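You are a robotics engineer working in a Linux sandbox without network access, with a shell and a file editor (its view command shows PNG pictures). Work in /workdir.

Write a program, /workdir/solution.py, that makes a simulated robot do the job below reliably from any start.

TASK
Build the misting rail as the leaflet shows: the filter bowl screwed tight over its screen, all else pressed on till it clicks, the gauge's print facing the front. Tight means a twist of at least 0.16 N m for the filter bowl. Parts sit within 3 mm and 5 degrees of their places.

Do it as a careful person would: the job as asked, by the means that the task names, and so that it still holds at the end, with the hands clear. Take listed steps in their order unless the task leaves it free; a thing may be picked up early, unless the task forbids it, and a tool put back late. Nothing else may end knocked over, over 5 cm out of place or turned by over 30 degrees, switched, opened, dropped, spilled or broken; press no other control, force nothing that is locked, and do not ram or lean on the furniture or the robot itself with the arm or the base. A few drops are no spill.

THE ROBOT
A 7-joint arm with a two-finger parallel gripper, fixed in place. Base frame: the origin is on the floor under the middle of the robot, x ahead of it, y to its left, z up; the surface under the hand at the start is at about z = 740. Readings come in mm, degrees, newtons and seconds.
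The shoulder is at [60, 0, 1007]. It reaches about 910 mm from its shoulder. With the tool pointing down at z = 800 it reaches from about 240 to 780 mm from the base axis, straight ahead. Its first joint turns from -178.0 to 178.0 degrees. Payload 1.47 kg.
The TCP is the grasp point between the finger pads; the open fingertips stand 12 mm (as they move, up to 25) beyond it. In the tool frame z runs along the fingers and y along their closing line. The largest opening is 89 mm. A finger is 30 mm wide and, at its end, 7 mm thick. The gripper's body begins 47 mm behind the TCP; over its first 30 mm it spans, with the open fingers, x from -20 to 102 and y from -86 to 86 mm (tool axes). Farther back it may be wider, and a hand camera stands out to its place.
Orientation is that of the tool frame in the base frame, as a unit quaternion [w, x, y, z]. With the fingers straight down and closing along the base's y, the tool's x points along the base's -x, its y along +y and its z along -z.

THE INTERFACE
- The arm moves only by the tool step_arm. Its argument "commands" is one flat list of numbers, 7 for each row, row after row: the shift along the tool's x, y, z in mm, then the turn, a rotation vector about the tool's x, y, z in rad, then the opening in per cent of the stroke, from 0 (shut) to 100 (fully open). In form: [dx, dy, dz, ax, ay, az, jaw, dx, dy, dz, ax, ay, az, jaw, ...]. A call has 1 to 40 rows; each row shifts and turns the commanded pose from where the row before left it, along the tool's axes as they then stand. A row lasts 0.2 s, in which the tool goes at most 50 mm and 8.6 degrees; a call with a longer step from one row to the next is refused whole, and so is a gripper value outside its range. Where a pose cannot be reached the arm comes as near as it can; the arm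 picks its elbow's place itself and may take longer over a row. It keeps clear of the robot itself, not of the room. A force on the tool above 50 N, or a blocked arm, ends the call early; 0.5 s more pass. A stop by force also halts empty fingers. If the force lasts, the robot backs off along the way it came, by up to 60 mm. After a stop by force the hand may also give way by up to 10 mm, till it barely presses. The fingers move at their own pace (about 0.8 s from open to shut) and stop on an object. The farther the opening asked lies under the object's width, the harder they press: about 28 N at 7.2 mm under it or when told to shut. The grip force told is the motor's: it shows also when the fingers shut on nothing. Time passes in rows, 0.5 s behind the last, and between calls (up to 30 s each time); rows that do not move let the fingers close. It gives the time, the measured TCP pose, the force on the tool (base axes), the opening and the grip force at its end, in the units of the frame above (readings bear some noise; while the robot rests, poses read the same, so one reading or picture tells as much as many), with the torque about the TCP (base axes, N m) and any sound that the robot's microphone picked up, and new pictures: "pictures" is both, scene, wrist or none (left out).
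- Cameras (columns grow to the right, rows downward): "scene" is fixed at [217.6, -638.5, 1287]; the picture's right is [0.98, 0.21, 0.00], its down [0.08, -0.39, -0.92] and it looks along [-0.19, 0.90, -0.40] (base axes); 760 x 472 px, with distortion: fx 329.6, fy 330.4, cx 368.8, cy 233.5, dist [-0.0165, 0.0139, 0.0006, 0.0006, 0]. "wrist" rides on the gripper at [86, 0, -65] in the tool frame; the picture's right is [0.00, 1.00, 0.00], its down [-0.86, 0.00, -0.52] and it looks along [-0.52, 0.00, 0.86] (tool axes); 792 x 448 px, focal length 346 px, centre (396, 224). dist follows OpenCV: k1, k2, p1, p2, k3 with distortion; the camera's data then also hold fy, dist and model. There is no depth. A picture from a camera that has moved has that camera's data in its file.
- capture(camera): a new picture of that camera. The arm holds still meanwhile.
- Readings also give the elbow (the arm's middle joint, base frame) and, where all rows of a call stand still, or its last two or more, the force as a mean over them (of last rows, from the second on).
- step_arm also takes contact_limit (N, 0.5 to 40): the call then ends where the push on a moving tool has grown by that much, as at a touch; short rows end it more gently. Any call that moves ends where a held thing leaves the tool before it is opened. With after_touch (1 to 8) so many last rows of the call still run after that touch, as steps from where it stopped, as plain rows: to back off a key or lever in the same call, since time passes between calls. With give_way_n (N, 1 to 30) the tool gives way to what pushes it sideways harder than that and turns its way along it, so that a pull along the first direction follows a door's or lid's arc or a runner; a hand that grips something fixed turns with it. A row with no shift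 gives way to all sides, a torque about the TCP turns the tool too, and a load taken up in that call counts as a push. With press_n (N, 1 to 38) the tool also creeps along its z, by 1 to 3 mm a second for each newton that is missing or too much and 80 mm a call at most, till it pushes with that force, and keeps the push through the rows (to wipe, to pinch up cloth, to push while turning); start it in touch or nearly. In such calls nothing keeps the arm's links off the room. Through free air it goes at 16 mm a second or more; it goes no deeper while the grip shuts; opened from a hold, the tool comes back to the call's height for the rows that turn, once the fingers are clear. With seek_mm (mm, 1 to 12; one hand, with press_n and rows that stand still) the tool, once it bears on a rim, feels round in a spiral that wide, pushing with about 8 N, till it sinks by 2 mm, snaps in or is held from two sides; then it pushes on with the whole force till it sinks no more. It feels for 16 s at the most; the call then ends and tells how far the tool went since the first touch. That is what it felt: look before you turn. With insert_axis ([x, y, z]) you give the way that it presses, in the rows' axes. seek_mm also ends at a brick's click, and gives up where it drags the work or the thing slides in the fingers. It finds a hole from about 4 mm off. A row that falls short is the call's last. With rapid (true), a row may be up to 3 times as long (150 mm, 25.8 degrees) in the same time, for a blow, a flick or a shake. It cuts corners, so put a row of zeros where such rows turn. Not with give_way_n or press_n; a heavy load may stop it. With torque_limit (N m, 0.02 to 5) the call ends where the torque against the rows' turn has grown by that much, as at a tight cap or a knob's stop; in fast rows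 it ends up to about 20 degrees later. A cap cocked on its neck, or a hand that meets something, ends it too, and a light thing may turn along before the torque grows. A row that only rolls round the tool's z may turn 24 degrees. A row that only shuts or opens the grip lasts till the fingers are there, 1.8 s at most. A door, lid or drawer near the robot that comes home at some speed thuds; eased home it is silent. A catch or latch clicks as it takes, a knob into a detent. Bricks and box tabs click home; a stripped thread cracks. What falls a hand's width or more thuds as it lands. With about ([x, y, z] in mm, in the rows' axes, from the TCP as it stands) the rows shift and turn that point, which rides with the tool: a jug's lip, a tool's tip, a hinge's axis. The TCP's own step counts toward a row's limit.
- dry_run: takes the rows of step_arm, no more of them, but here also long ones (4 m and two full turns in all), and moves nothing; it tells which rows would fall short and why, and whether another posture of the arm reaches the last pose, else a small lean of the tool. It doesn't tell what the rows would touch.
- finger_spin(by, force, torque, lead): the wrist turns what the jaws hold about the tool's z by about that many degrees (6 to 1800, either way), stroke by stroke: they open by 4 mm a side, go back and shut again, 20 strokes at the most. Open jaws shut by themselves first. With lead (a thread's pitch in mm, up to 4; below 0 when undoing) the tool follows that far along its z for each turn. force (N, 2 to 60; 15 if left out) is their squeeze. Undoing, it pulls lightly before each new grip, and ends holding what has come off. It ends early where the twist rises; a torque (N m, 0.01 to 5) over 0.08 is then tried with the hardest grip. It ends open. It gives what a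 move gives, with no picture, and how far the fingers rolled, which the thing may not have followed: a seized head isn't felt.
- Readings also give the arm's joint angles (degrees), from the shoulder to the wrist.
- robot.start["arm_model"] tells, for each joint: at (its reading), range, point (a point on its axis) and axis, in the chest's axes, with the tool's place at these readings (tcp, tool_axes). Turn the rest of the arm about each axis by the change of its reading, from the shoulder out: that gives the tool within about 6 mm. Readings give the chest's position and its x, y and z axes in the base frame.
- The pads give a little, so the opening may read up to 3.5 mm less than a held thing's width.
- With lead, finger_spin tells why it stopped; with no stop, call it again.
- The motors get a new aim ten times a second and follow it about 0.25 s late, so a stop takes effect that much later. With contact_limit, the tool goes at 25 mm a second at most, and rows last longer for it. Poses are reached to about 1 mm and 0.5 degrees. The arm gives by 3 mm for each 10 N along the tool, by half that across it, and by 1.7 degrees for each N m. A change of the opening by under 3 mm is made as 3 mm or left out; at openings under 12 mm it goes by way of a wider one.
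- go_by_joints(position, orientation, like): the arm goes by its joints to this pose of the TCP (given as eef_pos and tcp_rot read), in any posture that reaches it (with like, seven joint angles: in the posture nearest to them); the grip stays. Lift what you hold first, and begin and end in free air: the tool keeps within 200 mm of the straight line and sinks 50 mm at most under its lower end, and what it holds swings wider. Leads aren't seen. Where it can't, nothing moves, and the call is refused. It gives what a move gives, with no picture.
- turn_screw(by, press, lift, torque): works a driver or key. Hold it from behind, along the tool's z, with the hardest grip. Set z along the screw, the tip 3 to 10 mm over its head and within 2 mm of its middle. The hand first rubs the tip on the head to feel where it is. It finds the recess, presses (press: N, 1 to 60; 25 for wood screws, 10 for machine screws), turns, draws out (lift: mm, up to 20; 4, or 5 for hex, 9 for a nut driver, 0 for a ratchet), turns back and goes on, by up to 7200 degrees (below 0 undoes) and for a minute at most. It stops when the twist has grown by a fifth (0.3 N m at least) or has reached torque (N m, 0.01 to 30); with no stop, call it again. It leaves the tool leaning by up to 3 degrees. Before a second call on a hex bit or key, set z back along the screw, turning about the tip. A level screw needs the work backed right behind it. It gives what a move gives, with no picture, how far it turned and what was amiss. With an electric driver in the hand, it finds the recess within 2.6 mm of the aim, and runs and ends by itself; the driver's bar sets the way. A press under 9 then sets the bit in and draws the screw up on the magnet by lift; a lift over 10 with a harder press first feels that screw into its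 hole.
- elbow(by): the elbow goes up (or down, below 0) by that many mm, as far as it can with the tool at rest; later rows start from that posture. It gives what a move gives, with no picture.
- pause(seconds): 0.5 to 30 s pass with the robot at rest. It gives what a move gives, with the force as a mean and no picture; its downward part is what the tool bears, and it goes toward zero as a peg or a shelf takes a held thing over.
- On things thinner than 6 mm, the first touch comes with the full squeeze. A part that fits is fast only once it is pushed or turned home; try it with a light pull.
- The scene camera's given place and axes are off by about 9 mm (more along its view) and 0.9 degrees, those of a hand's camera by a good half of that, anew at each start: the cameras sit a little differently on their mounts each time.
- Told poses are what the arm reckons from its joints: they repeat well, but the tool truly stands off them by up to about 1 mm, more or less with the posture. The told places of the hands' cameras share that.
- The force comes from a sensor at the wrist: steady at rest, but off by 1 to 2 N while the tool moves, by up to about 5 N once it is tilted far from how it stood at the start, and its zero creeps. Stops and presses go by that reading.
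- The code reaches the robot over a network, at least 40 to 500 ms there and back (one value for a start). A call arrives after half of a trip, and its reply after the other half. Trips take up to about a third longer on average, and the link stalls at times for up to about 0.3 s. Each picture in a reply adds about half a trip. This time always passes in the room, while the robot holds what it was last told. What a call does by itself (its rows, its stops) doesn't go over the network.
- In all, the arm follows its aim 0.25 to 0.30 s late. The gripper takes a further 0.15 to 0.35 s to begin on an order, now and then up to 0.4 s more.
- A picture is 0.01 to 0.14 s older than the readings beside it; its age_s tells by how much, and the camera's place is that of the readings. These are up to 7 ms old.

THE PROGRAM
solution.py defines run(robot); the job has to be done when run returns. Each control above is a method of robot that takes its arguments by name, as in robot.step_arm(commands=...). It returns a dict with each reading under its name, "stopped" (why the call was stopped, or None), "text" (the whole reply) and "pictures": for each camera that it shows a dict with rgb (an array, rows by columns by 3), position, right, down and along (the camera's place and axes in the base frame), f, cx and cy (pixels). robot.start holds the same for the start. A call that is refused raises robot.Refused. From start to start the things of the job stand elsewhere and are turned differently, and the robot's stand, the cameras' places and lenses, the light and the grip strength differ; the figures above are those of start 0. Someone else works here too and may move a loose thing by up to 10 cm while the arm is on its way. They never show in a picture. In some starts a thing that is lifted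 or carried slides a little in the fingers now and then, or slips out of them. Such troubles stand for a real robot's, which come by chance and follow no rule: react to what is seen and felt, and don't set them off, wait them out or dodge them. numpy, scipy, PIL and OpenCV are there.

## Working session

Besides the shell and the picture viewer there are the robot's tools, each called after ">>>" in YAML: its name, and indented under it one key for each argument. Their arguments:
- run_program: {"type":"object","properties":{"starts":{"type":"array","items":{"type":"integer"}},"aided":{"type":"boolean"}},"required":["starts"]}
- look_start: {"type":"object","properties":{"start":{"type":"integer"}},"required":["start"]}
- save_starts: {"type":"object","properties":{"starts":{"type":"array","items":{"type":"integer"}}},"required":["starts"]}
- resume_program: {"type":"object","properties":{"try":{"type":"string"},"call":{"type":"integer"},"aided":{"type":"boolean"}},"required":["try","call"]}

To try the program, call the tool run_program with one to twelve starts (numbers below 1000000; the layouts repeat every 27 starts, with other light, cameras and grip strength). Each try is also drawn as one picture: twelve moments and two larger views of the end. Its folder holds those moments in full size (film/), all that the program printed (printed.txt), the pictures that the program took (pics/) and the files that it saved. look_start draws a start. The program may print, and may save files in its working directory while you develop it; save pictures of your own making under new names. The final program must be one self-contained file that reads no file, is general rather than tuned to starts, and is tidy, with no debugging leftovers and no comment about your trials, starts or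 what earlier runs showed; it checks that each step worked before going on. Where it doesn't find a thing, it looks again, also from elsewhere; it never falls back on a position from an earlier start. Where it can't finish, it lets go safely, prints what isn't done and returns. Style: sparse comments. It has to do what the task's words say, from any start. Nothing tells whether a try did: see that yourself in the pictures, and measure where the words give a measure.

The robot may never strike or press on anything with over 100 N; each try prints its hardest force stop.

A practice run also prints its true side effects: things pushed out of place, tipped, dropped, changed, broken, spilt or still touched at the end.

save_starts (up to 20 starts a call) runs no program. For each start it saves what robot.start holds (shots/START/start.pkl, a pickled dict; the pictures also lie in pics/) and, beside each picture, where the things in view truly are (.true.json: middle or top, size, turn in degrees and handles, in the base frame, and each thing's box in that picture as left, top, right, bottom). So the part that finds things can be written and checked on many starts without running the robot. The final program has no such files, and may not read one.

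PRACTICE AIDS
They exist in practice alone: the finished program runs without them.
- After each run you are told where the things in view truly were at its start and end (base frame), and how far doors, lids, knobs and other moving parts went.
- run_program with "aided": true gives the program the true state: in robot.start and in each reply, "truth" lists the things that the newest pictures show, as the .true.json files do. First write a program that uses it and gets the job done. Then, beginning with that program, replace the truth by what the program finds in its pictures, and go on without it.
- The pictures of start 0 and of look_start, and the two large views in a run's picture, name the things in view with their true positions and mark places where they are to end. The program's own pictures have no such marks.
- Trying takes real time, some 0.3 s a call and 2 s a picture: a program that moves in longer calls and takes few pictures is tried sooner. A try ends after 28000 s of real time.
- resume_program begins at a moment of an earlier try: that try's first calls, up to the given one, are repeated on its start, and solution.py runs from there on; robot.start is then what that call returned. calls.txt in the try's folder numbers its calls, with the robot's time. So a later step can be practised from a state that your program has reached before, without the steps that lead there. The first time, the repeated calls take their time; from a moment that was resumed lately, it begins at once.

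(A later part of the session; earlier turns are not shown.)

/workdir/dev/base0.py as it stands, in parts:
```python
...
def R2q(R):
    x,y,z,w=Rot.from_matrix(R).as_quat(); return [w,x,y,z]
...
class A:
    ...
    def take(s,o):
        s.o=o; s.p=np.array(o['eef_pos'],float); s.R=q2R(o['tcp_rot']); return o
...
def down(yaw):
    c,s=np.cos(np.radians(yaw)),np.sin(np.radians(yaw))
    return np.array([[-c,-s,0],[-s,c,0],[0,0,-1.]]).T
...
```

View /workdir/pics/m.png

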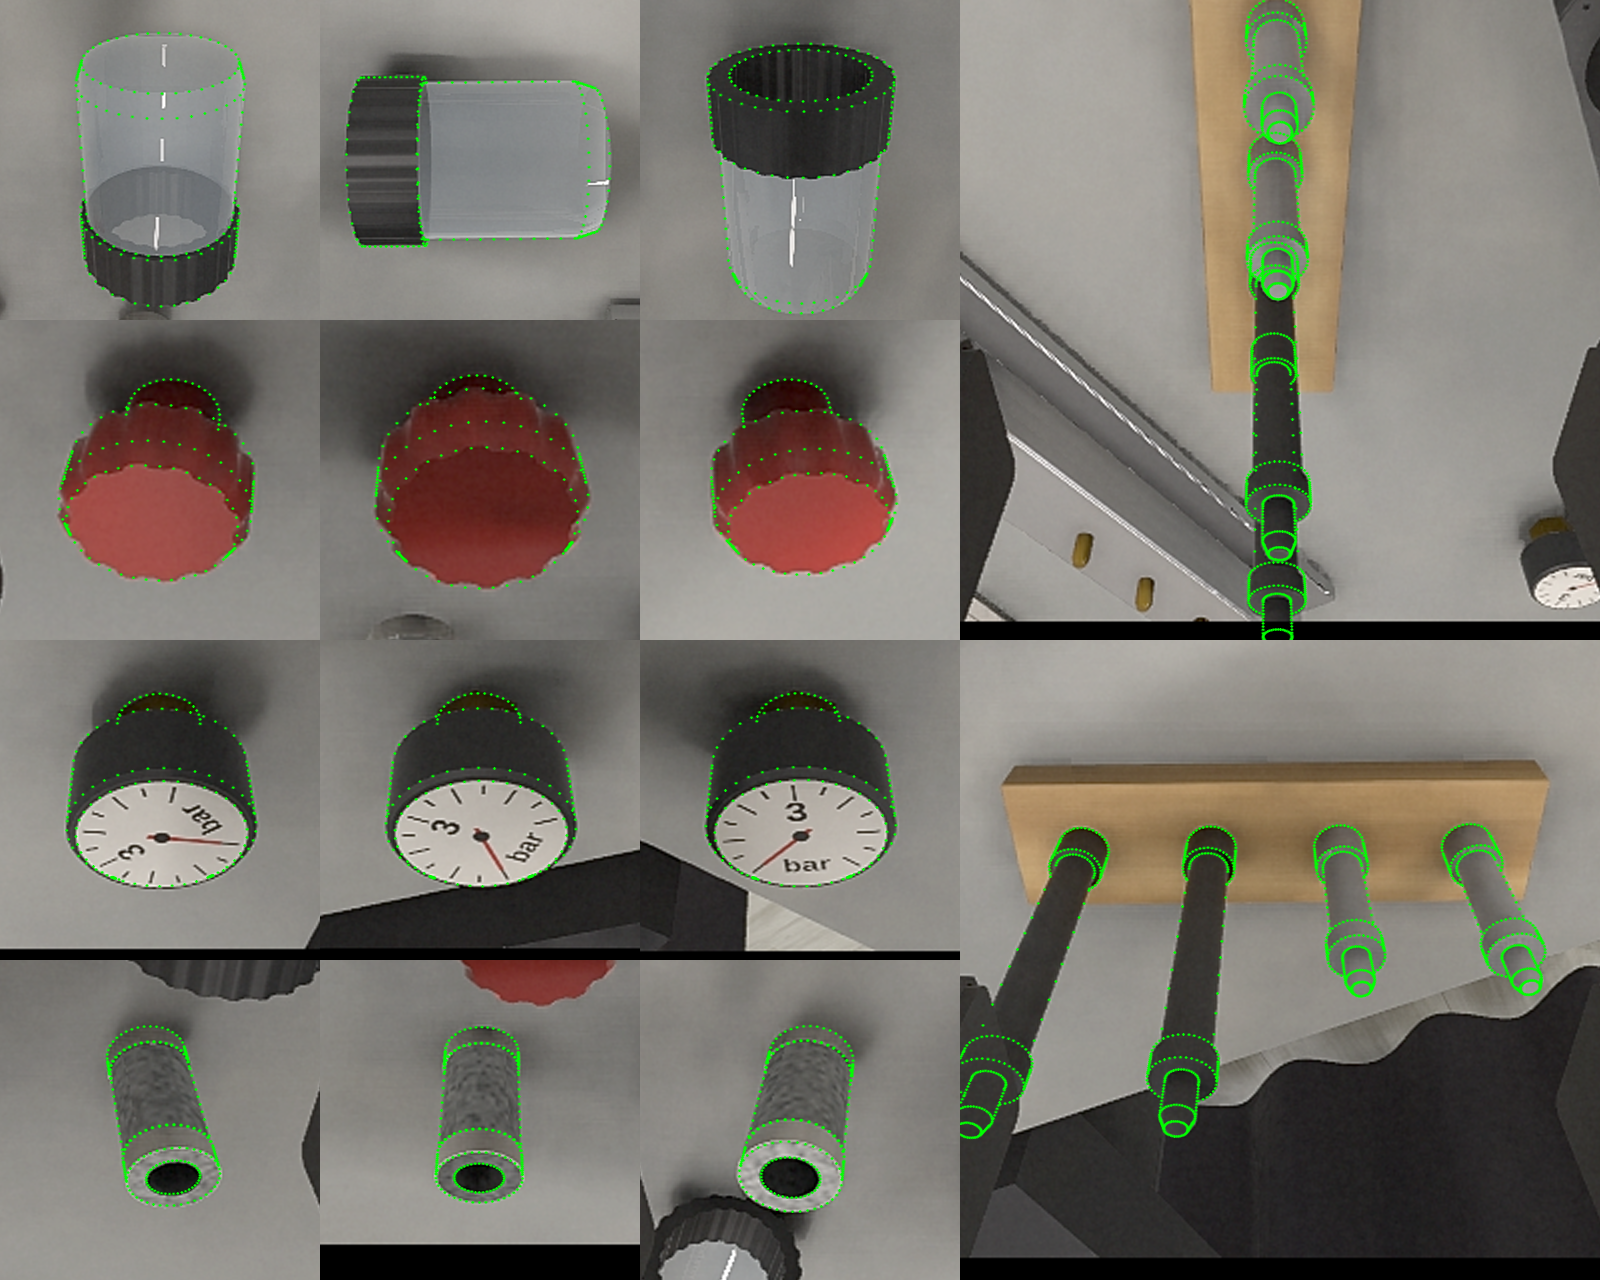

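```bash
cd /workdir; cat >> dev/base0.py <<'E'
SKIP=('stopped','text','clock','eef_pos','tcp_rot','ft_force','moment','gripper_width','grasp_force','joint angles','elbow',"joints allow a turn about the tool's z of",'chest position','chest axes','pictures','truth','mean force')
def show(o,t=''):
    ex=[l for l in o['text'].split('\n') if l.split(':')[0] not in SKIP]
    print(t,o['clock'],o['eef_pos'],'F',o.get('mean force',o['ft_force']),'M',o['moment'],'w',o['gripper_width'],o['grasp_force'],ex,[k for k in o if k not in SKIP]); return o
def tipz(w): return 12+np.sqrt(54.7**2-(35-(88.8-w)/2)**2)-42.04
class B(A):
    def still(s,n=2,**k): return s.take(s.r.step_arm(commands=[0,0,0,0,0,0,s.jaw]*n,**k))
    def go(s,p,R,step=30,ang=8,**k):
        rows=s.rows(p,R,step,ang)
        if not k.get('contact_limit'): rows+=[[0]*6+[s.jaw]]*3
        while rows:
            o=s.take(s.r.step_arm(commands=[float(x) for r in rows[:40] for x in r],**k)); rows=rows[40:]
            if o['stopped']: break
        return o
    def over(s,p,yaw,z=930):
        s.go([s.p[0],s.p[1],z],s.R); az=np.degrees(np.arctan2(p[1],p[0]-60)); j7=(az-yaw)%360-180
        s.take(s.r.go_by_joints(position=[float(p[0]),float(p[1]),z],orientation=[float(x) for x in R2q(down(yaw))],like=[az,10,0,110,0,60,j7])); s.still()
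    def pick(s,xy,ztip,w,yaw):
        s.jaw=(w+22)/.888; s.over(xy,yaw); P=np.array([*xy,ztip+tipz(w)]); s.go(P+[0,0,20],down(yaw)); s.go(P,down(yaw),step=10)
        s.jaw=0; s.still(1); show(s.still(2),'grip'); z=s.p[2]; s.go(P+[0,0,30],down(yaw),step=8); return z
U=np.array([np.cos(np.radians(-170.84)),np.sin(np.radians(-170.84))]); ST=[np.array([297.56,502.23])+U*s for s in(-135.1,-80,-25,25,67,109,151)]
E
cat dev/base0.py > solution.py; cat >> solution.py <<'E'
def run(robot):
    a=B(robot)
    def put(xy,yaw,ztcp,w,h=12,forces=(4,8,12,16,20,25,30)):
        a.over(xy,yaw); a.go([*xy,ztcp+h+15],down(yaw)); a.go([*xy,ztcp+h+3],down(yaw),step=6); show(a.still(pictures='wrist'),'hover, seat z %.1f'%ztcp)
        show(a.go([*xy,ztcp-3],down(yaw),step=2,contact_limit=3),'touch')
        for f in forces:
            o=show(a.still(6,press_n=f),'press %d'%f)
            if 'click' in o['text']: break
        show(a.still(2,pictures='wrist'))
        for dz in(3,3,3,3): show(a.take(robot.step_arm(commands=[0,0,-dz,0,0,0,0]+[0]*14)),'pull')
        a.jaw=(w+20)/.888; a.still(3); a.go([*xy,900],down(yaw))
    z=a.pick([-12.1,560.2],754,19,-80); put(ST[0],-171,z+44,19,13)
    z=a.pick([-10.7,621.6],753,33,-80); put(ST[1],-171,z+36,33)
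    z=a.pick([131.4,314.9],753,40,-134); put(ST[2],-171,z+36,40)
    u=np.array([np.cos(np.radians(-24.94)),np.sin(np.radians(-24.94))])
    z=a.pick(np.array([380.5,358.3])+u*66,785,16,-205); put(ST[4],-171,z+21,16)
E
```

```text
(no output)
```

>>> run_program:
  starts: [2]

```text
start 2: the program ran to its end; ended at 209 s after 116 calls; force stops 0; side effects: none; picture: runs/010_start2/film.png
truly, at the start (base frame, mm): mist manifold middle [301.0, 501.0, 768.0], turned -171.0 degrees; filter screen middle [-11.0, 559.0, 757.0], turned -84.0 degrees; filter bowl middle [68.0, 569.0, 759.0], turned 10.0 degrees; valve wheel middle [-10.0, 621.0, 753.0], turned -34.0 degrees; pressure gauge middle [132.0, 314.0, 755.0], turned 46.0 degrees; long riser middle [321.0, 385.0, 808.0], turned -25.0 degrees; blue nozzle middle [525.0, 478.0, 750.0], turned -87.0 degrees; short riser middle [441.0, 329.0, 788.0], turned -25.0 degrees; orange nozzle middle [580.0, 399.0, 750.0], turned -64.0 degrees; short riser middle [401.0, 347.0, 788.0], turned -25.0 degrees; orange nozzle middle [587.0, 343.0, 750.0], turned -2.0 degrees; long riser middle [361.0, 366.0, 808.0], turned -25.0 degrees; blue nozzle middle [521.0, 295.0, 750.0], turned -18.0 degrees; peg strip middle [381.0, 357.0, 753.0], turned -25.0 degrees; misting rail leaflet middle [378.0, 720.0, 873.0], turned 2.0 degrees
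truly, at the end (base frame, mm): mist manifold middle [301.0, 502.0, 768.0], turned -171.0 degrees; filter screen middle [-94.0, 610.0, 757.0], turned -83.0 degrees; filter bowl middle [68.0, 569.0, 759.0], turned 10.0 degrees; valve wheel middle [377.0, 514.0, 789.0], turned -116.0 degrees; pressure gauge middle [323.0, 505.0, 791.0], turned 9.0 degrees; long riser middle [321.0, 385.0, 808.0], turned -25.0 degrees; blue nozzle middle [525.0, 478.0, 750.0], turned -87.0 degrees; short riser middle [232.0, 491.0, 810.0], turned 9.0 degrees; orange nozzle middle [580.0, 399.0, 750.0], turned -64.0 degrees; short riser middle [401.0, 348.0, 788.0], turned -25.0 degrees; orange nozzle middle [587.0, 343.0, 750.0], turned -2.0 degrees; long riser middle [361.0, 366.0, 808.0], turned -25.0 degrees; blue nozzle middle [521.0, 295.0, 750.0], turned -18.0 degrees; peg strip middle [381.0, 357.0, 753.0], turned -25.0 degrees; misting rail leaflet middle [378.0, 720.0, 873.0], turned 2.0 degrees; pink seedling pot middle [-175.0, 478.0, 787.0], turned 81.0 degrees
23.7 [] []
press 20 143.3 [323.4, 506.5, 813.5] F [-1.67, -10.48, 18.86] M [-0.29, 0.09, 0.0] w 40.0 24.0 [] []
press 25 145.2 [324.4, 506.0, 808.4] F [-1.22, -11.36, 20.79] M [-0.21, 0.12, -0.01] w 39.6 23.5 ['heard: snap'] ['heard']
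press 30 147.1 [325.3, 506.3, 800.3] F [-1.16, -12.61, 24.46] M [-0.25, 0.16, 0.05] w 39.6 22.9 [] []
 148.2 [325.3, 506.3, 800.3] F [-1.98, -15.54, 29.07] M [-0.28, 0.18, 0.04] w 39.6 23.1 [] []
pull 149.6 [325.3, 506.2, 800.3] F [-0.35, -12.01, 23.58] M [-0.32, 0.28, 0.07] w 39.6 22.5 [] []
pull 150.9 [325.3, 506.2, 800.3] F [0.79, -10.46, 20.45] M [-0.33, 0.23, 0.12] w 39.6 22.8 [] []
pull 152.3 [325.3, 506.2, 800.3] F [2.17, -7.75, 15.24] M [-0.21, 0.19, 0.08] w 39.6 22.3 [] []
pull 153.6 [325.3, 506.2, 800.3] F [3.52, -5.07, 10.07] M [-0.13, 0.07, 0.11] w 39.6 23.0 [] []
grip 169.1 [440.8, 330.0, 809.3] F [0.1, -0.51, 0.24] M [0.09, 0.01, -0.01] w 15.6 24.1 [] []
hover, seat z 830.3 182.3 [231.9, 491.8, 845.7] F [-0.12, -0.1, -0.01] M [0.0, -0.02, -0.01] w 15.6 23.5 [] []
touch 185.0 [231.5, 491.8, 831.8] F [-0.2, -0.4, 0.6] M [0.02, -0.03, -0.02] w 15.6 23.8 ["stopped in row 10: the force on the tool changed by as much as was asked; the commanded pose now lies on the row's line, as far along as the tool got"] ['stopped in row 10']
press 4 186.9 [231.6, 492.0, 831.7] F [-0.56, -1.49, 3.56] M [-0.04, -0.01, -0.01] w 15.6 23.9 [] []
press 8 188.9 [231.7, 492.2, 831.5] F [-1.04, -3.19, 7.49] M [-0.1, -0.02, -0.01] w 15.6 23.4 [] []
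press 12 190.8 [231.6, 492.9, 831.1] F [-0.67, -3.74, 11.24] M [-0.18, 0.01, -0.01] w 15.6 24.4 [] []
press 16 192.7 [232.3, 492.9, 830.2] F [-1.52, -5.09, 14.68] M [-0.16, 0.06, -0.04] w 15.6 24.0 ['heard: snap'] ['heard']
press 20 194.6 [232.3, 493.0, 830.2] F [-1.76, -7.27, 19.43] M [-0.2, 0.07, -0.01] w 15.6 24.3 [] []
press 25 196.5 [232.4, 493.1, 829.9] F [-2.17, -9.39, 23.98] M [-0.22, 0.03, 0.0] w 15.6 23.9 [] []
press 30 198.4 [233.2, 493.1, 824.7] F [-2.45, -11.04, 26.38] M [-0.33, -0.04, 0.01] w 15.6 23.9 [] []
 199.6 [233.2, 493.1, 824.4] F [-2.38, -11.99, 26.93] M [-0.33, -0.05, 0.0] w 15.6 24.1 [] []
pull 201.0 [233.2, 492.8, 824.3] F [-0.85, -8.51, 19.91] M [-0.23, -0.15, -0.01] w 15.6 23.5 [] []
pull 202.3 [233.2, 492.8, 824.3] F [-1.33, -7.39, 17.04] M [-0.15, -0.17, -0.03] w 15.6 24.2 [] []
pull 203.6 [233.1, 492.7, 824.3] F [-0.37, -4.64, 11.55] M [-0.1, -0.19, 0.02] w 15.6 23.7 [] []
pull 204.9 [232.9, 492.5, 824.3] F [0.59, -2.12, 6.18] M [0.0, -0.13, 0.01] w 15.6 23.5 [] []
```

```bash
cd /workdir; cat $(ls -d runs/* | tail -1)/printed.txt | cut -c1-300 | head -42
```

```text
grip 13.5 [-12.0, 561.1, 778.6] F [0.24, 0.0, 0.03] M [0.01, 0.03, -0.01] w 0.0 16.1 [] []
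hover, seat z 822.6 27.5 [430.8, 524.2, 839.1] F [0.27, 0.03, 0.08] M [-0.03, 0.03, 0.0] w 0.0 16.4 [] []
touch 30.5 [431.6, 524.4, 821.6] F [0.2, -0.3, 0.8] M [0.0, 0.07, 0.0] w 0.0 16.3 ["stopped in row 10: the force on the tool changed by as much as was asked; the commanded pose now lies on the row's line, as far along as the tool got"] ['stopped in row 10']
press 4 32.4 [431.7, 524.5, 821.6] F [-0.65, -1.46, 3.56] M [-0.02, 0.08, 0.0] w 0.0 15.3 [] []
press 8 34.3 [431.6, 524.5, 821.6] F [-0.92, -2.44, 7.25] M [-0.09, 0.09, 0.0] w 0.0 15.8 [] []
press 12 36.3 [431.7, 524.6, 821.6] F [-2.91, -4.81, 11.45] M [-0.13, 0.15, -0.01] w 0.0 17.9 [] []
press 16 38.2 [431.7, 524.6, 821.5] F [-3.39, -6.06, 15.1] M [-0.2, 0.17, 0.01] w 0.0 17.9 [] []
press 20 40.1 [431.7, 524.6, 821.5] F [-4.88, -8.3, 19.67] M [-0.25, 0.22, 0.0] w 0.0 18.0 [] []
press 25 42.0 [431.7, 524.6, 821.5] F [-6.52, -10.58, 24.18] M [-0.32, 0.24, 0.0] w 0.0 18.1 [] []
press 30 44.0 [431.8, 524.8, 821.5] F [-8.3, -13.08, 29.42] M [-0.39, 0.29, 0.0] w 0.0 17.9 [] []
 45.1 [431.8, 524.8, 821.5] F [-8.57, -13.47, 30.52] M [-0.38, 0.31, 0.01] w 0.0 17.7 [] []
pull 46.5 [432.0, 524.9, 821.5] F [-6.0, -9.68, 24.18] M [-0.31, 0.25, 0.0] w 0.0 18.1 [] []
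pull 47.8 [432.0, 524.9, 821.5] F [-5.54, -7.76, 21.73] M [-0.26, 0.24, -0.02] w 0.0 17.9 [] []
pull 49.1 [432.0, 525.0, 821.5] F [-3.98, -5.59, 17.42] M [-0.2, 0.18, -0.02] w 0.0 17.6 [] []
pull 50.4 [432.0, 525.0, 821.6] F [-2.37, -3.27, 12.92] M [-0.14, 0.13, 0.0] w 0.0 15.9 [] []
grip 68.2 [-10.7, 622.5, 777.4] F [0.17, -0.01, 0.68] M [0.0, 0.02, -0.01] w 32.8 23.9 [] []
hover, seat z 813.4 80.6 [375.6, 514.9, 828.3] F [0.19, -0.07, 0.28] M [0.01, 0.04, -0.01] w 32.4 24.1 [] []
touch 83.2 [377.4, 514.7, 813.9] F [1.2, -0.4, 0.3] M [0.03, 0.0, -0.01] w 32.4 23.6 ["stopped in row 9: the force on the tool changed by as much as was asked; the commanded pose now lies on the row's line, as far along as the tool got"] ['stopped in row 9']
press 4 85.1 [377.6, 515.0, 813.8] F [0.85, -1.3, 3.8] M [-0.01, 0.03, -0.01] w 32.4 24.0 [] []
press 8 87.0 [377.8, 515.2, 813.7] F [0.16, -2.71, 7.2] M [-0.05, 0.08, 0.0] w 32.4 23.4 [] []
press 12 88.9 [377.9, 514.5, 812.7] F [-0.99, -5.52, 11.15] M [-0.01, 0.18, -0.03] w 32.4 23.9 ['heard: snap'] ['heard']
press 16 90.8 [377.9, 514.6, 812.6] F [-2.12, -8.1, 15.12] M [-0.12, 0.18, -0.03] w 32.4 23.8 [] []
press 20 92.7 [378.0, 514.6, 812.6] F [-3.41, -10.01, 19.36] M [-0.22, 0.21, -0.04] w 32.4 24.1 [] []
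press 25 94.7 [378.0, 514.7, 812.4] F [-4.94, -12.29, 24.11] M [-0.34, 0.17, -0.04] w 32.4 24.0 [] []
press 30 96.6 [380.0, 515.0, 805.6] F [-4.31, -12.47, 24.98] M [-0.23, 0.08, -0.03] w 32.4 23.9 [] []
 97.7 [380.0, 515.0, 805.3] F [-3.54, -11.9, 25.17] M [-0.22, 0.08, -0.02] w 32.4 23.6 [] []
pull 99.1 [380.0, 515.0, 805.3] F [-1.59, -8.87, 19.49] M [-0.2, 0.1, 0.02] w 32.0 23.7 [] []
pull 100.4 [380.0, 514.9, 805.3] F [-0.08, -6.6, 15.54] M [-0.12, 0.09, 0.01] w 32.0 24.0 [] []
pull 101.7 [380.0, 514.9, 805.3] F [1.45, -4.09, 10.75] M [-0.05, 0.03, 0.0] w 32.0 24.1 [] []
pull 103.0 [380.0, 514.9, 805.3] F [2.97, -1.71, 6.02] M [0.0, 0.01, -0.01] w 32.0 23.6 [] []
grip 119.5 [132.0, 315.8, 776.9] F [0.09, -0.03, 0.12] M [-0.03, 0.01, -0.01] w 40.0 23.9 [] []
hover, seat z 812.9 131.9 [322.8, 506.6, 828.1] F [0.33, -0.11, -0.07] M [0.02, 0.05, -0.01] w 40.0 23.3 [] []
touch 133.7 [323.4, 506.0, 822.1] F [1.1, -0.1, -0.7] M [-0.04, 0.03, -0.01] w 40.0 23.7 ["stopped in row 5: the force on the tool changed by as much as was asked; the commanded pose now lies on the row's line, as far along as the tool got"] ['stopped in row 5']
press 4 135.6 [323.1, 505.8, 818.5] F [2.43, -1.32, 1.11] M [-0.02, 0.0, -0.01] w 40.0 23.7 [] []
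press 8 137.5 [323.0, 506.1, 813.9] F [2.21, -3.14, 4.68] M [-0.22, 0.03, -0.01] w 40.0 23.9 [] []
press 12 139.4 [323.2, 506.3, 813.8] F [0.68, -6.15, 11.1] M [-0.29, 0.08, -0.01] w 40.0 24.1 [] []
press 16 141.4 [323.3, 506.4, 813.6] F [-0.46, -8.19, 14.87] M [-0.29, 0.07, 0.0] w 40.0 23.7 [] []
press 20 143.3 [323.4, 506.5, 813.5] F [-1.67, -10.48, 18.86] M [-0.29, 0.09, 0.0] w 40.0 24.0 [] []
press 25 145.2 [324.4, 506.0, 808.4] F [-1.22, -11.36, 20.79] M [-0.21, 0.12, -0.01] w 39.6 23.5 ['heard: snap'] ['heard']
press 30 147.1 [325.3, 506.3, 800.3] F [-1.16, -12.61, 24.46] M [-0.25, 0.16, 0.05] w 39.6 22.9 [] []
 148.2 [325.3, 506.3, 800.3] F [-1.98, -15.54, 29.07] M [-0.28, 0.18, 0.04] w 39.6 23.1 [] []
pull 149.6 [325.3, 506.2, 800.3] F [-0.35, -12.01, 23.58] M [-0.32, 0.28, 0.07] w 39.6 22.5 [] []
```

```bash
cd /workdir; cat >> dev/base0.py <<'E'
def comply(a,n=14,dz=2.5,fmax=22):
    f0=np.array(a.still(2)['mean force']); f=0*f0
    for i in range(n):
        d=np.array([np.clip(f[0]*.35,-2,2),np.clip(f[1]*.35,-2,2),-dz if f[2]<fmax else 0])
        o=show(a.take(a.r.step_arm(commands=list(a.R.T@d)+[0,0,0,a.jaw]+[0,0,0,0,0,0,a.jaw]*2)),'c')
        f=np.array(o['mean force'])-f0
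        if 'heard' in o: return True
E
cat dev/base0.py > solution.py; cat >> solution.py <<'E'
def run(robot):
    a=B(robot)
    def tr(name):
        return [t for t in robot.capture(camera='wrist')['truth'] if t['name']==name][0]
    off=np.array([0,.5])
    H=np.array([326.9,621.3])+off
    a.over([-84,602],-80); t=tr('filter screen')
    z=a.pick(np.array(t['centre'][:2])+off,754,19,-80)
    a.over(H,-179); a.go([*H,z+44+28],down(-179)); a.go([*H,z+44+15],down(-179),step=6); show(a.still(pictures='wrist'),'seat %.1f'%(z+44))
    comply(a); a.jaw=45; a.still(3,pictures='wrist')
    a.over([27,459],-90); t=tr('filter bowl')
    z=a.pick(np.array(t['centre'][:2])+off,766,36,-90)
    a.over(H,-179,960); a.go([*H,z+36+55],down(-179)); show(a.still(pictures='wrist'),'seat %.1f'%(z+36)); a.go([*H,z+36+11],down(-179),step=6)
    comply(a,8,2,5); show(a.still(pictures='wrist'))
    for i in range(4):
        o=show(a.take(robot.finger_spin(by=360,force=15,torque=.25,lead=2)),'spin')
        print(tr('filter bowl'))
E
```

```text
(no output)
```

>>> run_program:
  starts: [3]
  aided: true

```text
start 3: the program ran to its end; ended at 206 s after 70 calls; force stops 0; side effects: none; picture: runs/011_start3/film.png
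truly, at the start (base frame, mm): mist manifold middle [195.0, 619.0, 768.0], turned -179.0 degrees; filter screen middle [-84.0, 602.0, 757.0], turned -46.0 degrees; filter bowl middle [27.0, 459.0, 767.0], turned 33.0 degrees; valve wheel middle [84.0, 534.0, 753.0], turned -83.0 degrees; pressure gauge middle [-1.0, 526.0, 755.0], turned 97.0 degrees; long riser middle [136.0, 453.0, 808.0], turned -10.0 degrees; blue nozzle middle [429.0, 493.0, 750.0], turned 97.0 degrees; short riser middle [266.0, 432.0, 788.0], turned -10.0 degrees; orange nozzle middle [349.0, 480.0, 750.0], turned 90.0 degrees; short riser middle [223.0, 439.0, 788.0], turned -10.0 degrees; orange nozzle middle [370.0, 407.0, 750.0], turned -78.0 degrees; long riser middle [179.0, 446.0, 808.0], turned -10.0 degrees; blue nozzle middle [272.0, 532.0, 750.0], turned 64.0 degrees
truly, at the end (base frame, mm): mist manifold middle [195.0, 619.0, 768.0], turned -179.0 degrees; filter screen middle [326.0, 622.0, 801.0], turned -157.0 degrees; filter bowl middle [327.0, 621.0, 804.0], turned -53.0 degrees; valve wheel middle [84.0, 534.0, 753.0], turned -83.0 degrees; pressure gauge middle [-1.0, 526.0, 755.0], turned 97.0 degrees; long riser middle [136.0, 453.0, 808.0], turned -10.0 degrees; blue nozzle middle [429.0, 493.0, 750.0], turned 97.0 degrees; short riser middle [266.0, 432.0, 788.0], turned -10.0 degrees; short riser middle [223.0, 439.0, 788.0], turned -10.0 degrees; orange nozzle middle [370.0, 407.0, 750.0], turned -78.0 degrees; blue nozzle middle [272.0, 532.0, 750.0], turned 64.0 degrees; misting rail leaflet middle [184.0, 800.0, 873.0], turned 5.0 degrees; peg strip middle [201.0, 442.0, 753.0], turned -10.0 degrees
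.9 [] []
c 45.7 [326.9, 621.4, 822.0] F [-1.33, -2.65, 15.86] M [-0.19, -0.04, -0.05] w 18.3 26.8 [] []
c 46.9 [326.7, 621.2, 821.0] F [-0.51, -1.02, 16.51] M [-0.13, -0.06, -0.07] w 18.3 26.9 [] []
c 48.1 [326.1, 621.1, 816.9] F [-0.59, -1.45, 15.57] M [-0.17, 0.04, -0.02] w 17.7 26.7 [] []
grip 66.2 [27.8, 459.5, 790.7] F [0.12, 0.11, 0.03] M [-0.02, 0.01, 0.0] w 38.0 26.6 [] []
seat 826.7 76.6 [327.1, 622.3, 882.5] F [-0.11, 0.05, -0.28] M [-0.04, -0.02, 0.0] w 38.0 26.8 [] []
c 81.8 [327.2, 622.0, 835.8] F [0.04, 0.04, -0.46] M [-0.02, 0.01, 0.0] w 38.0 27.0 [] []
c 83.0 [327.0, 621.4, 833.6] F [-1.08, -2.02, -0.08] M [0.01, -0.05, -0.01] w 38.0 26.9 [] []
c 84.3 [327.0, 621.3, 833.5] F [-1.25, -2.16, 2.33] M [-0.06, 0.01, -0.01] w 38.0 26.8 [] []
c 85.5 [327.0, 621.4, 833.5] F [-1.46, -1.52, 4.34] M [0.04, 0.04, -0.02] w 38.0 27.2 [] []
c 86.8 [327.0, 621.4, 833.5] F [-0.99, -2.33, 6.78] M [-0.05, 0.06, 0.01] w 38.0 27.1 [] []
c 88.0 [326.9, 621.3, 833.5] F [-0.32, 0.38, 5.87] M [-0.01, 0.08, -0.01] w 38.0 26.5 [] []
c 89.2 [326.9, 621.3, 833.5] F [-0.39, 0.39, 5.95] M [-0.05, 0.05, -0.01] w 38.0 26.7 [] []
c 90.5 [326.9, 621.3, 833.5] F [-0.38, 0.35, 5.94] M [-0.02, 0.04, -0.01] w 38.0 26.7 [] []
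 91.5 [326.9, 621.3, 833.5] F [-0.44, 0.34, 5.95] M [-0.06, 0.02, -0.01] w 38.0 26.9 [] []
spin 121.4 [326.9, 621.5, 832.5] F [0.05, -0.05, 0.01] M [-0.01, 0.02, 0.0] w 56.8 0.1 ['fingers rolled: 360.0', 'strokes: 4'] ['fingers rolled', 'strokes']
{'name': 'filter bowl', 'centre': [327.0, 621.0, 808.0], 'size': [38.0, 38.0, 54.0], 'yaw': -56.0, 'tilt': 0, 'foot_top_z': [781.0, 835.0]}
spin 152.1 [326.9, 621.7, 830.8] F [0.04, -0.32, -0.07] M [0.01, 0.0, 0.0] w 56.8 0.1 ['fingers rolled: 360.0', 'strokes: 4'] ['fingers rolled', 'strokes']
{'name': 'filter bowl', 'centre': [327.0, 621.0, 806.0], 'size': [38.0, 38.0, 54.0], 'yaw': -56.0, 'tilt': 0, 'foot_top_z': [779.0, 833.0]}
spin 192.7 [326.0, 621.3, 830.1] F [0.25, 0.12, 0.36] M [-0.02, 0.02, -0.01] w 56.8 0.1 ['fingers rolled: 320.0', 'strokes: 5'] ['fingers rolled', 'strokes']
{'name': 'filter bowl', 'centre': [327.0, 621.0, 804.0], 'size': [38.0, 38.0, 54.0], 'yaw': -52.0, 'tilt': 0, 'foot_top_z': [777.0, 831.0]}
spin 205.5 [326.6, 621.6, 830.4] F [0.17, 0.24, -0.06] M [-0.01, 0.0, -0.01] w 56.8 0.1 ['fingers rolled: 1.0', 'strokes: 2'] ['fingers rolled', 'strokes']
{'name': 'filter bowl', 'centre': [327.0, 621.0, 804.0], 'size': [38.0, 38.0, 54.0], 'yaw': -53.0, 'tilt': 0, 'foot_top_z': [777.0, 831.0]}
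```

```bash
cd /workdir; cat $(ls -d runs/* | tail -1)/printed.txt | cut -c1-400 | head -22
```

```text
grip 17.6 [-83.8, 602.4, 778.8] F [-0.17, -0.08, 0.06] M [-0.01, -0.01, 0.01] w 18.3 27.2 [] []
seat 822.8 29.7 [326.7, 621.8, 838.2] F [-0.3, -0.26, 0.16] M [0.03, -0.04, 0.0] w 18.8 26.8 [] []
c 32.0 [326.6, 621.9, 835.5] F [-0.11, -0.07, -0.01] M [-0.01, -0.01, 0.01] w 18.8 27.2 [] []
c 33.3 [326.6, 622.2, 833.7] F [-0.34, -0.05, -0.11] M [0.0, -0.04, 0.0] w 18.8 26.5 [] []
c 34.5 [326.6, 621.8, 830.3] F [-0.39, -0.97, -0.08] M [-0.05, 0.01, 0.0] w 18.8 26.6 [] []
c 35.8 [326.7, 621.7, 828.6] F [-0.36, -0.7, 0.17] M [-0.02, -0.02, 0.0] w 18.8 26.8 [] []
c 37.0 [327.3, 621.6, 825.6] F [-0.5, -0.19, -0.07] M [0.01, 0.02, 0.0] w 18.8 26.7 [] []
c 38.2 [327.3, 621.6, 823.5] F [-0.27, -0.03, 0.0] M [-0.01, -0.05, 0.01] w 18.8 26.5 [] []
c 39.5 [327.0, 621.6, 822.3] F [-0.9, -1.13, 2.72] M [-0.07, -0.04, 0.0] w 18.8 26.7 [] []
c 40.7 [327.0, 621.7, 822.3] F [-1.68, -2.93, 5.76] M [-0.12, 0.02, 0.0] w 18.8 26.9 [] []
c 42.0 [327.0, 621.6, 822.2] F [-1.21, -2.75, 8.6] M [-0.14, 0.01, 0.0] w 18.8 26.8 [] []
c 43.2 [326.9, 621.5, 822.2] F [-1.61, -2.53, 10.58] M [-0.14, 0.0, -0.01] w 18.8 26.4 [] []
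c 44.4 [326.9, 621.5, 822.2] F [-1.29, -3.58, 13.9] M [-0.18, -0.01, -0.03] w 18.8 27.9 [] []
c 45.7 [326.9, 621.4, 822.0] F [-1.33, -2.65, 15.86] M [-0.19, -0.04, -0.05] w 18.3 26.8 [] []
c 46.9 [326.7, 621.2, 821.0] F [-0.51, -1.02, 16.51] M [-0.13, -0.06, -0.07] w 18.3 26.9 [] []
c 48.1 [326.1, 621.1, 816.9] F [-0.59, -1.45, 15.57] M [-0.17, 0.04, -0.02] w 17.7 26.7 [] []
grip 66.2 [27.8, 459.5, 790.7] F [0.12, 0.11, 0.03] M [-0.02, 0.01, 0.0] w 38.0 26.6 [] []
seat 826.7 76.6 [327.1, 622.3, 882.5] F [-0.11, 0.05, -0.28] M [-0.04, -0.02, 0.0] w 38.0 26.8 [] []
c 81.8 [327.2, 622.0, 835.8] F [0.04, 0.04, -0.46] M [-0.02, 0.01, 0.0] w 38.0 27.0 [] []
c 83.0 [327.0, 621.4, 833.6] F [-1.08, -2.02, -0.08] M [0.01, -0.05, -0.01] w 38.0 26.9 [] []
c 84.3 [327.0, 621.3, 833.5] F [-1.25, -2.16, 2.33] M [-0.06, 0.01, -0.01] w 38.0 26.8 [] []
c 85.5 [327.0, 621.4, 833.5] F [-1.46, -1.52, 4.34] M [0.04, 0.04, -0.02] w 38.0 27.2 [] []
```

```bash
cd /workdir; cat runs/011_start3/calls.txt | awk '{printf "%s:%s:%s ",$1,$2,$4}'; sed -i "s/^SKIP=('stopped',/SKIP=(/; s/,\[k for k in o if k not in SKIP\]); return o/,o['stopped']); return o/" dev/base0.py; cat dev/base0.py > solution.py; cat >> solution.py <<'E'
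def run(robot):
    a=B(robot); a.jaw=45
    H=a.p[:2].copy(); R=a.R
    a.go([*H,870],R); a.jaw=0; a.still(4); a.go([*H,845],R)
    comply(a,22,2.5,36)
    a.go([*H,870],R)
    a.over([27,459],-90)
    z=a.pick([27,459.5],766,36,-90); H=np.array([326.9,621.6])
    a.over(H,-179,960); a.go([*H,z+36+55],down(-179)); a.go([*H,z+36+11],down(-179),step=6)
    comply(a,4,2,3)
    o=show(a.take(robot.finger_spin(by=1400,force=15,torque=.25,lead=2)),'spin'); print(o['text'])
    a.jaw=0; a.still(1); show(a.still(2),'grip')
    for sg,n in((1,6),(-1,16)):
      for i in range(n): show(a.take(robot.step_arm(commands=[0,0,0,0,0,sg*.02,0]+[0]*14)),'tw %d'%sg); print(np.degrees(np.arctan2(a.R[1,0],a.R[0,0])).round(1))
E
```

```text
1:2.2:step_arm 2:6.0:go_by_joints 3:7.0:step_arm 4:7.1:capture 5:9.4:step_arm 6:10.2:go_by_joints 7:11.3:step_arm 8:13.5:step_arm 9:15.2:step_arm 10:16.6:step_arm 11:17.6:step_arm 12:19.7:step_arm 13:21.9:step_arm 14:23.9:go_by_joints 15:25.0:step_arm 16:26.8:step_arm 17:28.7:step_arm 18:29.7:step_arm 19:30.8:step_arm 20:32.0:step_arm 21:33.3:step_arm 22:34.5:step_arm 23:35.8:step_arm 24:37.0:step_arm 25:38.2:step_arm 26:39.5:step_arm 27:40.7:step_arm 28:42.0:step_arm 29:43.2:step_arm 30:44.4:step_arm 31:45.7:step_arm 32:46.9:step_arm 33:48.1:step_arm 34:50.2:step_arm 35:52.3:step_arm 36:54.5:go_by_joints 37:55.5:step_arm 38:55.7:capture 39:57.6:step_arm 40:58.4:go_by_joints 41:59.4:step_arm 42:61.5:step_arm 43:63.3:step_arm 44:65.1:step_arm 45:66.2:step_arm 46:68.2:step_arm 47:70.5:step_arm 48:72.7:go_by_joints 49:73.7:step_arm 50:75.6:step_arm 51:76.6:step_arm 52:79.5:step_arm 53:80.5:step_arm 54:81.8:step_arm 55:83.0:step_arm 56:84.3:step_arm 57:85.5:step_arm 58:86.8:step_arm 59:88.0:step_arm 60:89.2:step_arm 61:90.5:step_arm 62:91.5:step_arm 63:121.4:finger_spin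 64:121.5:capture 65:152.1:finger_spin 66:152.2:capture 67:192.7:finger_spin 68:192.8:capture 69:205.5:finger_spin 70:205.6:capture 
```

>>> resume_program:
  try: "011_start3"
  call: 34

```text
start 3: the program ran to its end; ended at 216 s after 73 calls; force stops 0; side effects: mr bowl is still touched; picture: runs/012_start3/film.png
truly, at the start (base frame, mm): mist manifold middle [195.0, 619.0, 768.0], turned -179.0 degrees; filter screen middle [-84.0, 602.0, 757.0], turned -46.0 degrees; filter bowl middle [27.0, 459.0, 767.0], turned 33.0 degrees; valve wheel middle [84.0, 534.0, 753.0], turned -83.0 degrees; pressure gauge middle [-1.0, 526.0, 755.0], turned 97.0 degrees; long riser middle [136.0, 453.0, 808.0], turned -10.0 degrees; blue nozzle middle [429.0, 493.0, 750.0], turned 97.0 degrees; short riser middle [266.0, 432.0, 788.0], turned -10.0 degrees; orange nozzle middle [349.0, 480.0, 750.0], turned 90.0 degrees; short riser middle [223.0, 439.0, 788.0], turned -10.0 degrees; orange nozzle middle [370.0, 407.0, 750.0], turned -78.0 degrees; long riser middle [179.0, 446.0, 808.0], turned -10.0 degrees; blue nozzle middle [272.0, 532.0, 750.0], turned 64.0 degrees
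truly, at the end (base frame, mm): mist manifold middle [195.0, 619.0, 768.0], turned -179.0 degrees; filter screen middle [326.0, 621.0, 801.0], turned -157.0 degrees; filter bowl middle [327.0, 621.0, 804.0], turned 36.0 degrees; valve wheel middle [84.0, 534.0, 753.0], turned -83.0 degrees; pressure gauge middle [-1.0, 526.0, 755.0], turned 97.0 degrees; long riser middle [136.0, 453.0, 808.0], turned -10.0 degrees; blue nozzle middle [429.0, 493.0, 750.0], turned 97.0 degrees; orange nozzle middle [349.0, 480.0, 750.0], turned 90.0 degrees; orange nozzle middle [370.0, 407.0, 750.0], turned -78.0 degrees; long riser middle [179.0, 446.0, 808.0], turned -10.0 degrees; blue nozzle middle [272.0, 532.0, 750.0], turned 64.0 degrees; misting rail leaflet middle [184.0, 800.0, 873.0], turned 5.0 degrees
 1007.1]
chest axes: [[1.0, 0.0, 0.0], [0.0, 1.0, 0.0], [0.0, 0.0, 1.0]]
fingers rolled: 1000.0
strokes: 7
grip 188.3 [326.7, 620.8, 828.6] F [-0.97, 0.31, 0.39] M [0.02, 0.18, -0.01] w 38.0 26.2 [] None
tw 1 189.6 [326.8, 620.9, 828.6] F [-2.52, -0.85, 0.6] M [0.01, 0.0, 0.02] w 38.0 27.0 [] None
-99.7
tw 1 190.8 [326.8, 620.8, 828.6] F [-0.77, 0.12, 0.13] M [0.02, 0.07, 0.02] w 38.0 26.7 [] None
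-101.3
tw 1 192.1 [326.8, 620.8, 828.6] F [-0.44, 0.11, 0.31] M [0.03, 0.01, 0.03] w 38.0 27.0 [] None
-102.2
tw 1 193.3 [326.8, 620.8, 828.6] F [-0.19, 0.2, 0.15] M [0.0, 0.0, 0.02] w 38.0 26.2 [] None
-103.2
tw 1 194.6 [326.8, 620.8, 828.5] F [-1.18, -0.88, 0.47] M [-0.01, 0.03, 0.03] w 38.0 27.2 [] None
-104.5
tw 1 195.8 [326.8, 620.8, 828.5] F [-0.62, -0.2, -0.04] M [0.01, 0.03, 0.01] w 38.0 26.8 [] None
-105.5
tw -1 197.1 [326.8, 620.8, 828.5] F [-0.33, 0.02, -0.01] M [0.01, 0.02, -0.04] w 38.0 27.1 [] None
-104.5
tw -1 198.3 [326.8, 620.8, 828.6] F [-0.42, 0.21, -0.23] M [-0.01, -0.03, -0.05] w 38.0 26.4 [] None
-103.6
tw -1 199.6 [326.8, 620.8, 828.6] F [0.02, 0.31, 0.01] M [-0.04, 0.04, -0.03] w 38.0 26.8 [] None
-102.2
tw -1 200.8 [326.8, 620.8, 828.6] F [0.19, 0.04, 0.05] M [-0.02, 0.05, -0.04] w 38.0 27.3 [] None
-101.3
tw -1 202.1 [326.8, 620.8, 828.6] F [0.14, -0.11, -0.04] M [0.01, 0.0, -0.04] w 38.0 27.0 [] None
-100.2
tw -1 203.3 [326.8, 620.8, 828.6] F [0.11, 0.09, -0.16] M [0.01, -0.01, -0.04] w 38.0 27.3 [] None
-99.1
tw -1 204.5 [326.8, 620.8, 828.6] F [0.49, 0.03, -0.16] M [-0.03, 0.05, -0.03] w 38.0 26.4 [] None
-97.7
tw -1 205.8 [326.8, 620.8, 828.6] F [0.45, 0.22, 0.09] M [-0.04, 0.08, -0.02] w 38.0 26.8 [] None
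-96.6
tw -1 207.0 [326.8, 620.8, 828.6] F [0.29, 0.06, -0.12] M [-0.02, 0.04, -0.04] w 38.0 26.5 [] None
-95.4
tw -1 208.2 [326.8, 620.8, 828.6] F [0.22, 0.08, -0.12] M [-0.03, 0.04, -0.02] w 38.0 26.9 [] None
-94.5
tw -1 209.5 [326.8, 620.9, 828.6] F [0.38, 0.06, -0.2] M [-0.02, 0.05, -0.04] w 38.0 26.8 [] None
-93.4
tw -1 210.7 [326.8, 620.9, 828.6] F [0.04, -0.05, -0.03] M [0.03, 0.01, -0.04] w 38.0 26.9 [] None
-91.9
tw -1 212.0 [326.8, 620.9, 828.6] F [0.21, 0.08, -0.24] M [-0.01, 0.05, -0.04] w 38.0 27.0 [] None
-91.1
tw -1 213.2 [326.8, 620.9, 828.6] F [0.28, 0.06, -0.06] M [-0.05, 0.02, -0.04] w 38.0 26.9 [] None
-89.6
tw -1 214.6 [326.8, 620.9, 828.6] F [0.3, 0.1, -0.09] M [-0.04, 0.04, -0.02] w 38.0 27.7 [] None
-88.7
tw -1 215.8 [326.8, 620.9, 828.6] F [0.42, -0.14, -0.08] M [0.02, 0.04, -0.04] w 38.0 26.8 [] None
-87.6
```

```bash
cd /workdir; cat $(ls -d runs/* | tail -1)/printed.txt | cut -c1-250 | sed -n '8,46p'
```

```text
c 66.4 [326.7, 621.4, 842.2] F [-1.79, -3.54, 19.83] M [-0.19, 0.09, 0.0] w 0.0 21.1 [] None
c 67.6 [326.5, 621.4, 842.1] F [-0.95, -1.22, 22.1] M [-0.08, 0.08, 0.0] w 0.0 20.8 [] None
c 68.8 [326.5, 621.4, 842.0] F [-1.45, -2.31, 24.65] M [-0.13, 0.11, -0.01] w 0.0 20.4 [] None
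c 70.1 [326.4, 621.3, 842.0] F [-1.0, -1.94, 27.95] M [-0.1, 0.08, 0.0] w 0.0 21.2 [] None
c 71.3 [326.4, 621.2, 842.0] F [-1.38, -1.75, 30.05] M [-0.11, 0.09, -0.01] w 0.0 21.1 [] None
c 72.5 [326.4, 621.2, 842.0] F [-1.19, -3.14, 33.35] M [-0.15, 0.1, 0.0] w 0.0 21.0 [] None
c 73.8 [326.3, 621.1, 842.0] F [-0.36, -1.88, 34.89] M [-0.09, 0.11, 0.0] w 0.0 21.4 [] None
c 75.0 [326.3, 620.9, 841.9] F [-0.33, -1.03, 36.83] M [-0.06, 0.11, -0.01] w 0.0 20.5 [] None
c 76.3 [326.3, 620.9, 841.9] F [-0.28, -0.95, 36.79] M [-0.05, 0.11, -0.01] w 0.0 20.7 [] None
c 77.5 [326.5, 620.7, 842.3] F [-0.33, 0.04, 37.39] M [-0.05, 0.13, -0.01] w 0.0 20.9 [] None
c 78.7 [326.5, 620.7, 842.3] F [-0.33, 0.14, 37.38] M [-0.07, 0.11, -0.01] w 0.0 20.8 [] None
c 80.0 [326.5, 620.7, 842.3] F [-0.33, 0.15, 37.4] M [-0.04, 0.11, -0.01] w 0.0 20.6 [] None
c 81.2 [326.5, 620.7, 842.3] F [-0.32, 0.14, 37.35] M [-0.04, 0.13, -0.01] w 0.0 20.9 [] None
c 82.5 [326.5, 620.8, 842.3] F [-0.46, -1.36, 37.91] M [-0.06, 0.13, -0.01] w 0.0 21.1 [] None
c 83.7 [326.5, 620.7, 842.3] F [-0.29, 0.04, 37.39] M [-0.04, 0.13, -0.01] w 0.0 21.5 [] None
grip 101.2 [27.0, 459.4, 790.2] F [-0.03, 0.05, -0.06] M [-0.01, -0.01, 0.0] w 38.0 26.9 [] None
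c 115.7 [326.6, 621.3, 835.4] F [-0.08, 0.06, -0.08] M [-0.02, -0.02, 0.0] w 38.0 26.3 [] None
c 117.0 [326.7, 621.1, 833.0] F [-0.2, -0.91, -0.47] M [-0.01, -0.05, 0.0] w 38.0 26.4 [] None
c 118.2 [326.7, 621.1, 833.0] F [-0.7, -2.04, 2.43] M [-0.08, 0.0, 0.0] w 38.0 26.9 [] None
c 119.5 [326.7, 621.1, 832.9] F [-1.25, -3.27, 4.95] M [-0.17, 0.03, 0.0] w 38.0 26.7 [] None
spin 185.3 [327.6, 620.7, 828.4] F [-0.31, -0.31, -0.35] M [0.01, 0.02, 0.0] w 56.8 0.1 ['fingers rolled: 1000.0', 'strokes: 7'] None
clock: 185.3
eef_pos: [327.6, 620.7, 828.4]
tcp_rot: [-0.007, -0.651, 0.759, -0.001]
ft_force: [0.1, -0.1, 0.2]
mean force: [-0.31, -0.31, -0.35]
moment: [0.01, 0.02, 0.0]
gripper_width: 56.8
grasp_force: 0.1
joint angles: [74.4, 51.6, -13.3, 64.2, 11.5, 66.2, 160.0]
elbow: [142.0, 248.1, 1149.2]
chest position: [0.1, -0.1, 1007.1]
chest axes: [[1.0, 0.0, 0.0], [0.0, 1.0, 0.0], [0.0, 0.0, 1.0]]
fingers rolled: 1000.0
strokes: 7
grip 188.3 [326.7, 620.8, 828.6] F [-0.97, 0.31, 0.39] M [0.02, 0.18, -0.01] w 38.0 26.2 [] None
tw 1 189.6 [326.8, 620.9, 828.6] F [-2.52, -0.85, 0.6] M [0.01, 0.0, 0.02] w 38.0 27.0 [] None
-99.7
tw 1 190.8 [326.8, 620.8, 828.6] F [-0.77, 0.12, 0.13] M [0.02, 0.07, 0.02] w 38.0 26.7 [] None
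```

```bash
cd /workdir; grep -n spin runs/012_start3/calls.txt; cat dev/base0.py > solution.py; cat >> solution.py <<'E'
def run(robot):
    a=B(robot)
    o=show(a.take(robot.finger_spin(by=360,force=15,torque=.25,lead=2)),'spin')
    a.jaw=0; a.still(1); show(a.still(2),'grip')
    for sg,n in((1,7),(-1,14)):
      for i in range(n):
        o=a.take(robot.step_arm(commands=[0,0,0,0,0,sg*.02,0]+[0]*14)); print(sg,np.degrees(np.arctan2(a.R[1,0],a.R[0,0])).round(1),o['moment'][2],o.get('heard'),end=' | ')
    print()
    o=show(a.take(robot.step_arm(commands=[0,0,0,0,0,.04,0]*20,torque_limit=.25)),'tl');print(np.degrees(np.arctan2(a.R[1,0],a.R[0,0])).round(1))
    show(a.still(2))
    a.jaw=70;a.still(3);a.go(a.p+[0,0,60],a.R)
E
```

```text
83:83 185.3 s finger_spin
```

>>> resume_program:
  try: "012_start3"
  call: 83

```text
start 3: the program ran to its end; ended at 246 s after 28 calls; force stops 0; side effects: none; picture: runs/013_start3/film.png
truly, at the start (base frame, mm): mist manifold middle [195.0, 619.0, 768.0], turned -179.0 degrees; filter screen middle [-84.0, 602.0, 757.0], turned -46.0 degrees; filter bowl middle [27.0, 459.0, 767.0], turned 33.0 degrees; valve wheel middle [84.0, 534.0, 753.0], turned -83.0 degrees; pressure gauge middle [-1.0, 526.0, 755.0], turned 97.0 degrees; long riser middle [136.0, 453.0, 808.0], turned -10.0 degrees; blue nozzle middle [429.0, 493.0, 750.0], turned 97.0 degrees; short riser middle [266.0, 432.0, 788.0], turned -10.0 degrees; orange nozzle middle [349.0, 480.0, 750.0], turned 90.0 degrees; short riser middle [223.0, 439.0, 788.0], turned -10.0 degrees; orange nozzle middle [370.0, 407.0, 750.0], turned -78.0 degrees; long riser middle [179.0, 446.0, 808.0], turned -10.0 degrees; blue nozzle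 middle [272.0, 532.0, 750.0], turned 64.0 degrees
truly, at the end (base frame, mm): mist manifold middle [195.0, 619.0, 768.0], turned -179.0 degrees; filter screen middle [326.0, 620.0, 801.0], turned -157.0 degrees; filter bowl middle [327.0, 621.0, 804.0], turned -47.0 degrees; valve wheel middle [84.0, 534.0, 753.0], turned -83.0 degrees; pressure gauge middle [-1.0, 526.0, 755.0], turned 97.0 degrees; long riser middle [136.0, 453.0, 808.0], turned -10.0 degrees; blue nozzle middle [429.0, 493.0, 750.0], turned 97.0 degrees; short riser middle [266.0, 432.0, 788.0], turned -10.0 degrees; orange nozzle middle [349.0, 480.0, 750.0], turned 90.0 degrees; short riser middle [223.0, 439.0, 788.0], turned -10.0 degrees; orange nozzle middle [370.0, 407.0, 750.0], turned -78.0 degrees; long riser middle [179.0, 446.0, 808.0], turned -10.0 degrees; blue nozzle middle [272.0, 532.0, 750.0], turned 64.0 degrees; misting rail leaflet middle [184.0, 800.0, 873.0], turned 5.0 degrees; peg strip middle [201.0, 442.0, 753.0], turned -10.0 degrees
spin 210.7 [327.2, 620.6, 828.9] F [-0.15, 0.1, -0.25] M [-0.04, -0.05, 0.0] w 56.8 0.0 ['fingers rolled: 83.0', 'strokes: 3', 'stopped: the twist at the wrist rose to the torque asked for'] the twist at the wrist rose to the torque asked for
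grip 213.7 [327.2, 620.6, 828.9] F [-0.19, 0.07, -0.11] M [-0.04, -0.03, 0.0] w 38.0 27.0 [] None
1 -18.3 0.27 None | 1 -19.5 0.28 None | 1 -20.5 0.2 None | 1 -21.7 0.29 None | 1 -22.8 0.29 None | 1 -24.0 0.26 None | 1 -25.0 0.29 None | -1 -25.0 -0.17 None | -1 -24.0 -0.26 None | -1 -22.8 -0.27 None | -1 -21.9 -0.29 None | -1 -20.6 -0.29 None | -1 -19.5 -0.3 None | -1 -18.5 -0.26 None | -1 -17.1 -0.29 None | -1 -16.2 -0.26 None | -1 -15.1 -0.19 None | -1 -13.8 -0.21 None | -1 -12.4 -0.23 None | -1 -11.3 -0.16 None | -1 -10.0 -0.19 None | 
tl 241.2 [327.0, 620.7, 828.5] F [0.0, 0.4, 0.0] M [-0.02, -0.02, -0.13] w 38.0 26.6 ['stopped in row 3: the torque grew by the amount asked; the commanded pose is now the measured one'] stopped in row 3: the torque grew by the amount asked; the commanded pose is now the measured one
-14.7
 242.2 [327.0, 620.7, 828.5] F [0.04, 0.31, -0.07] M [-0.02, -0.01, -0.15] w 38.0 26.5 [] None
```

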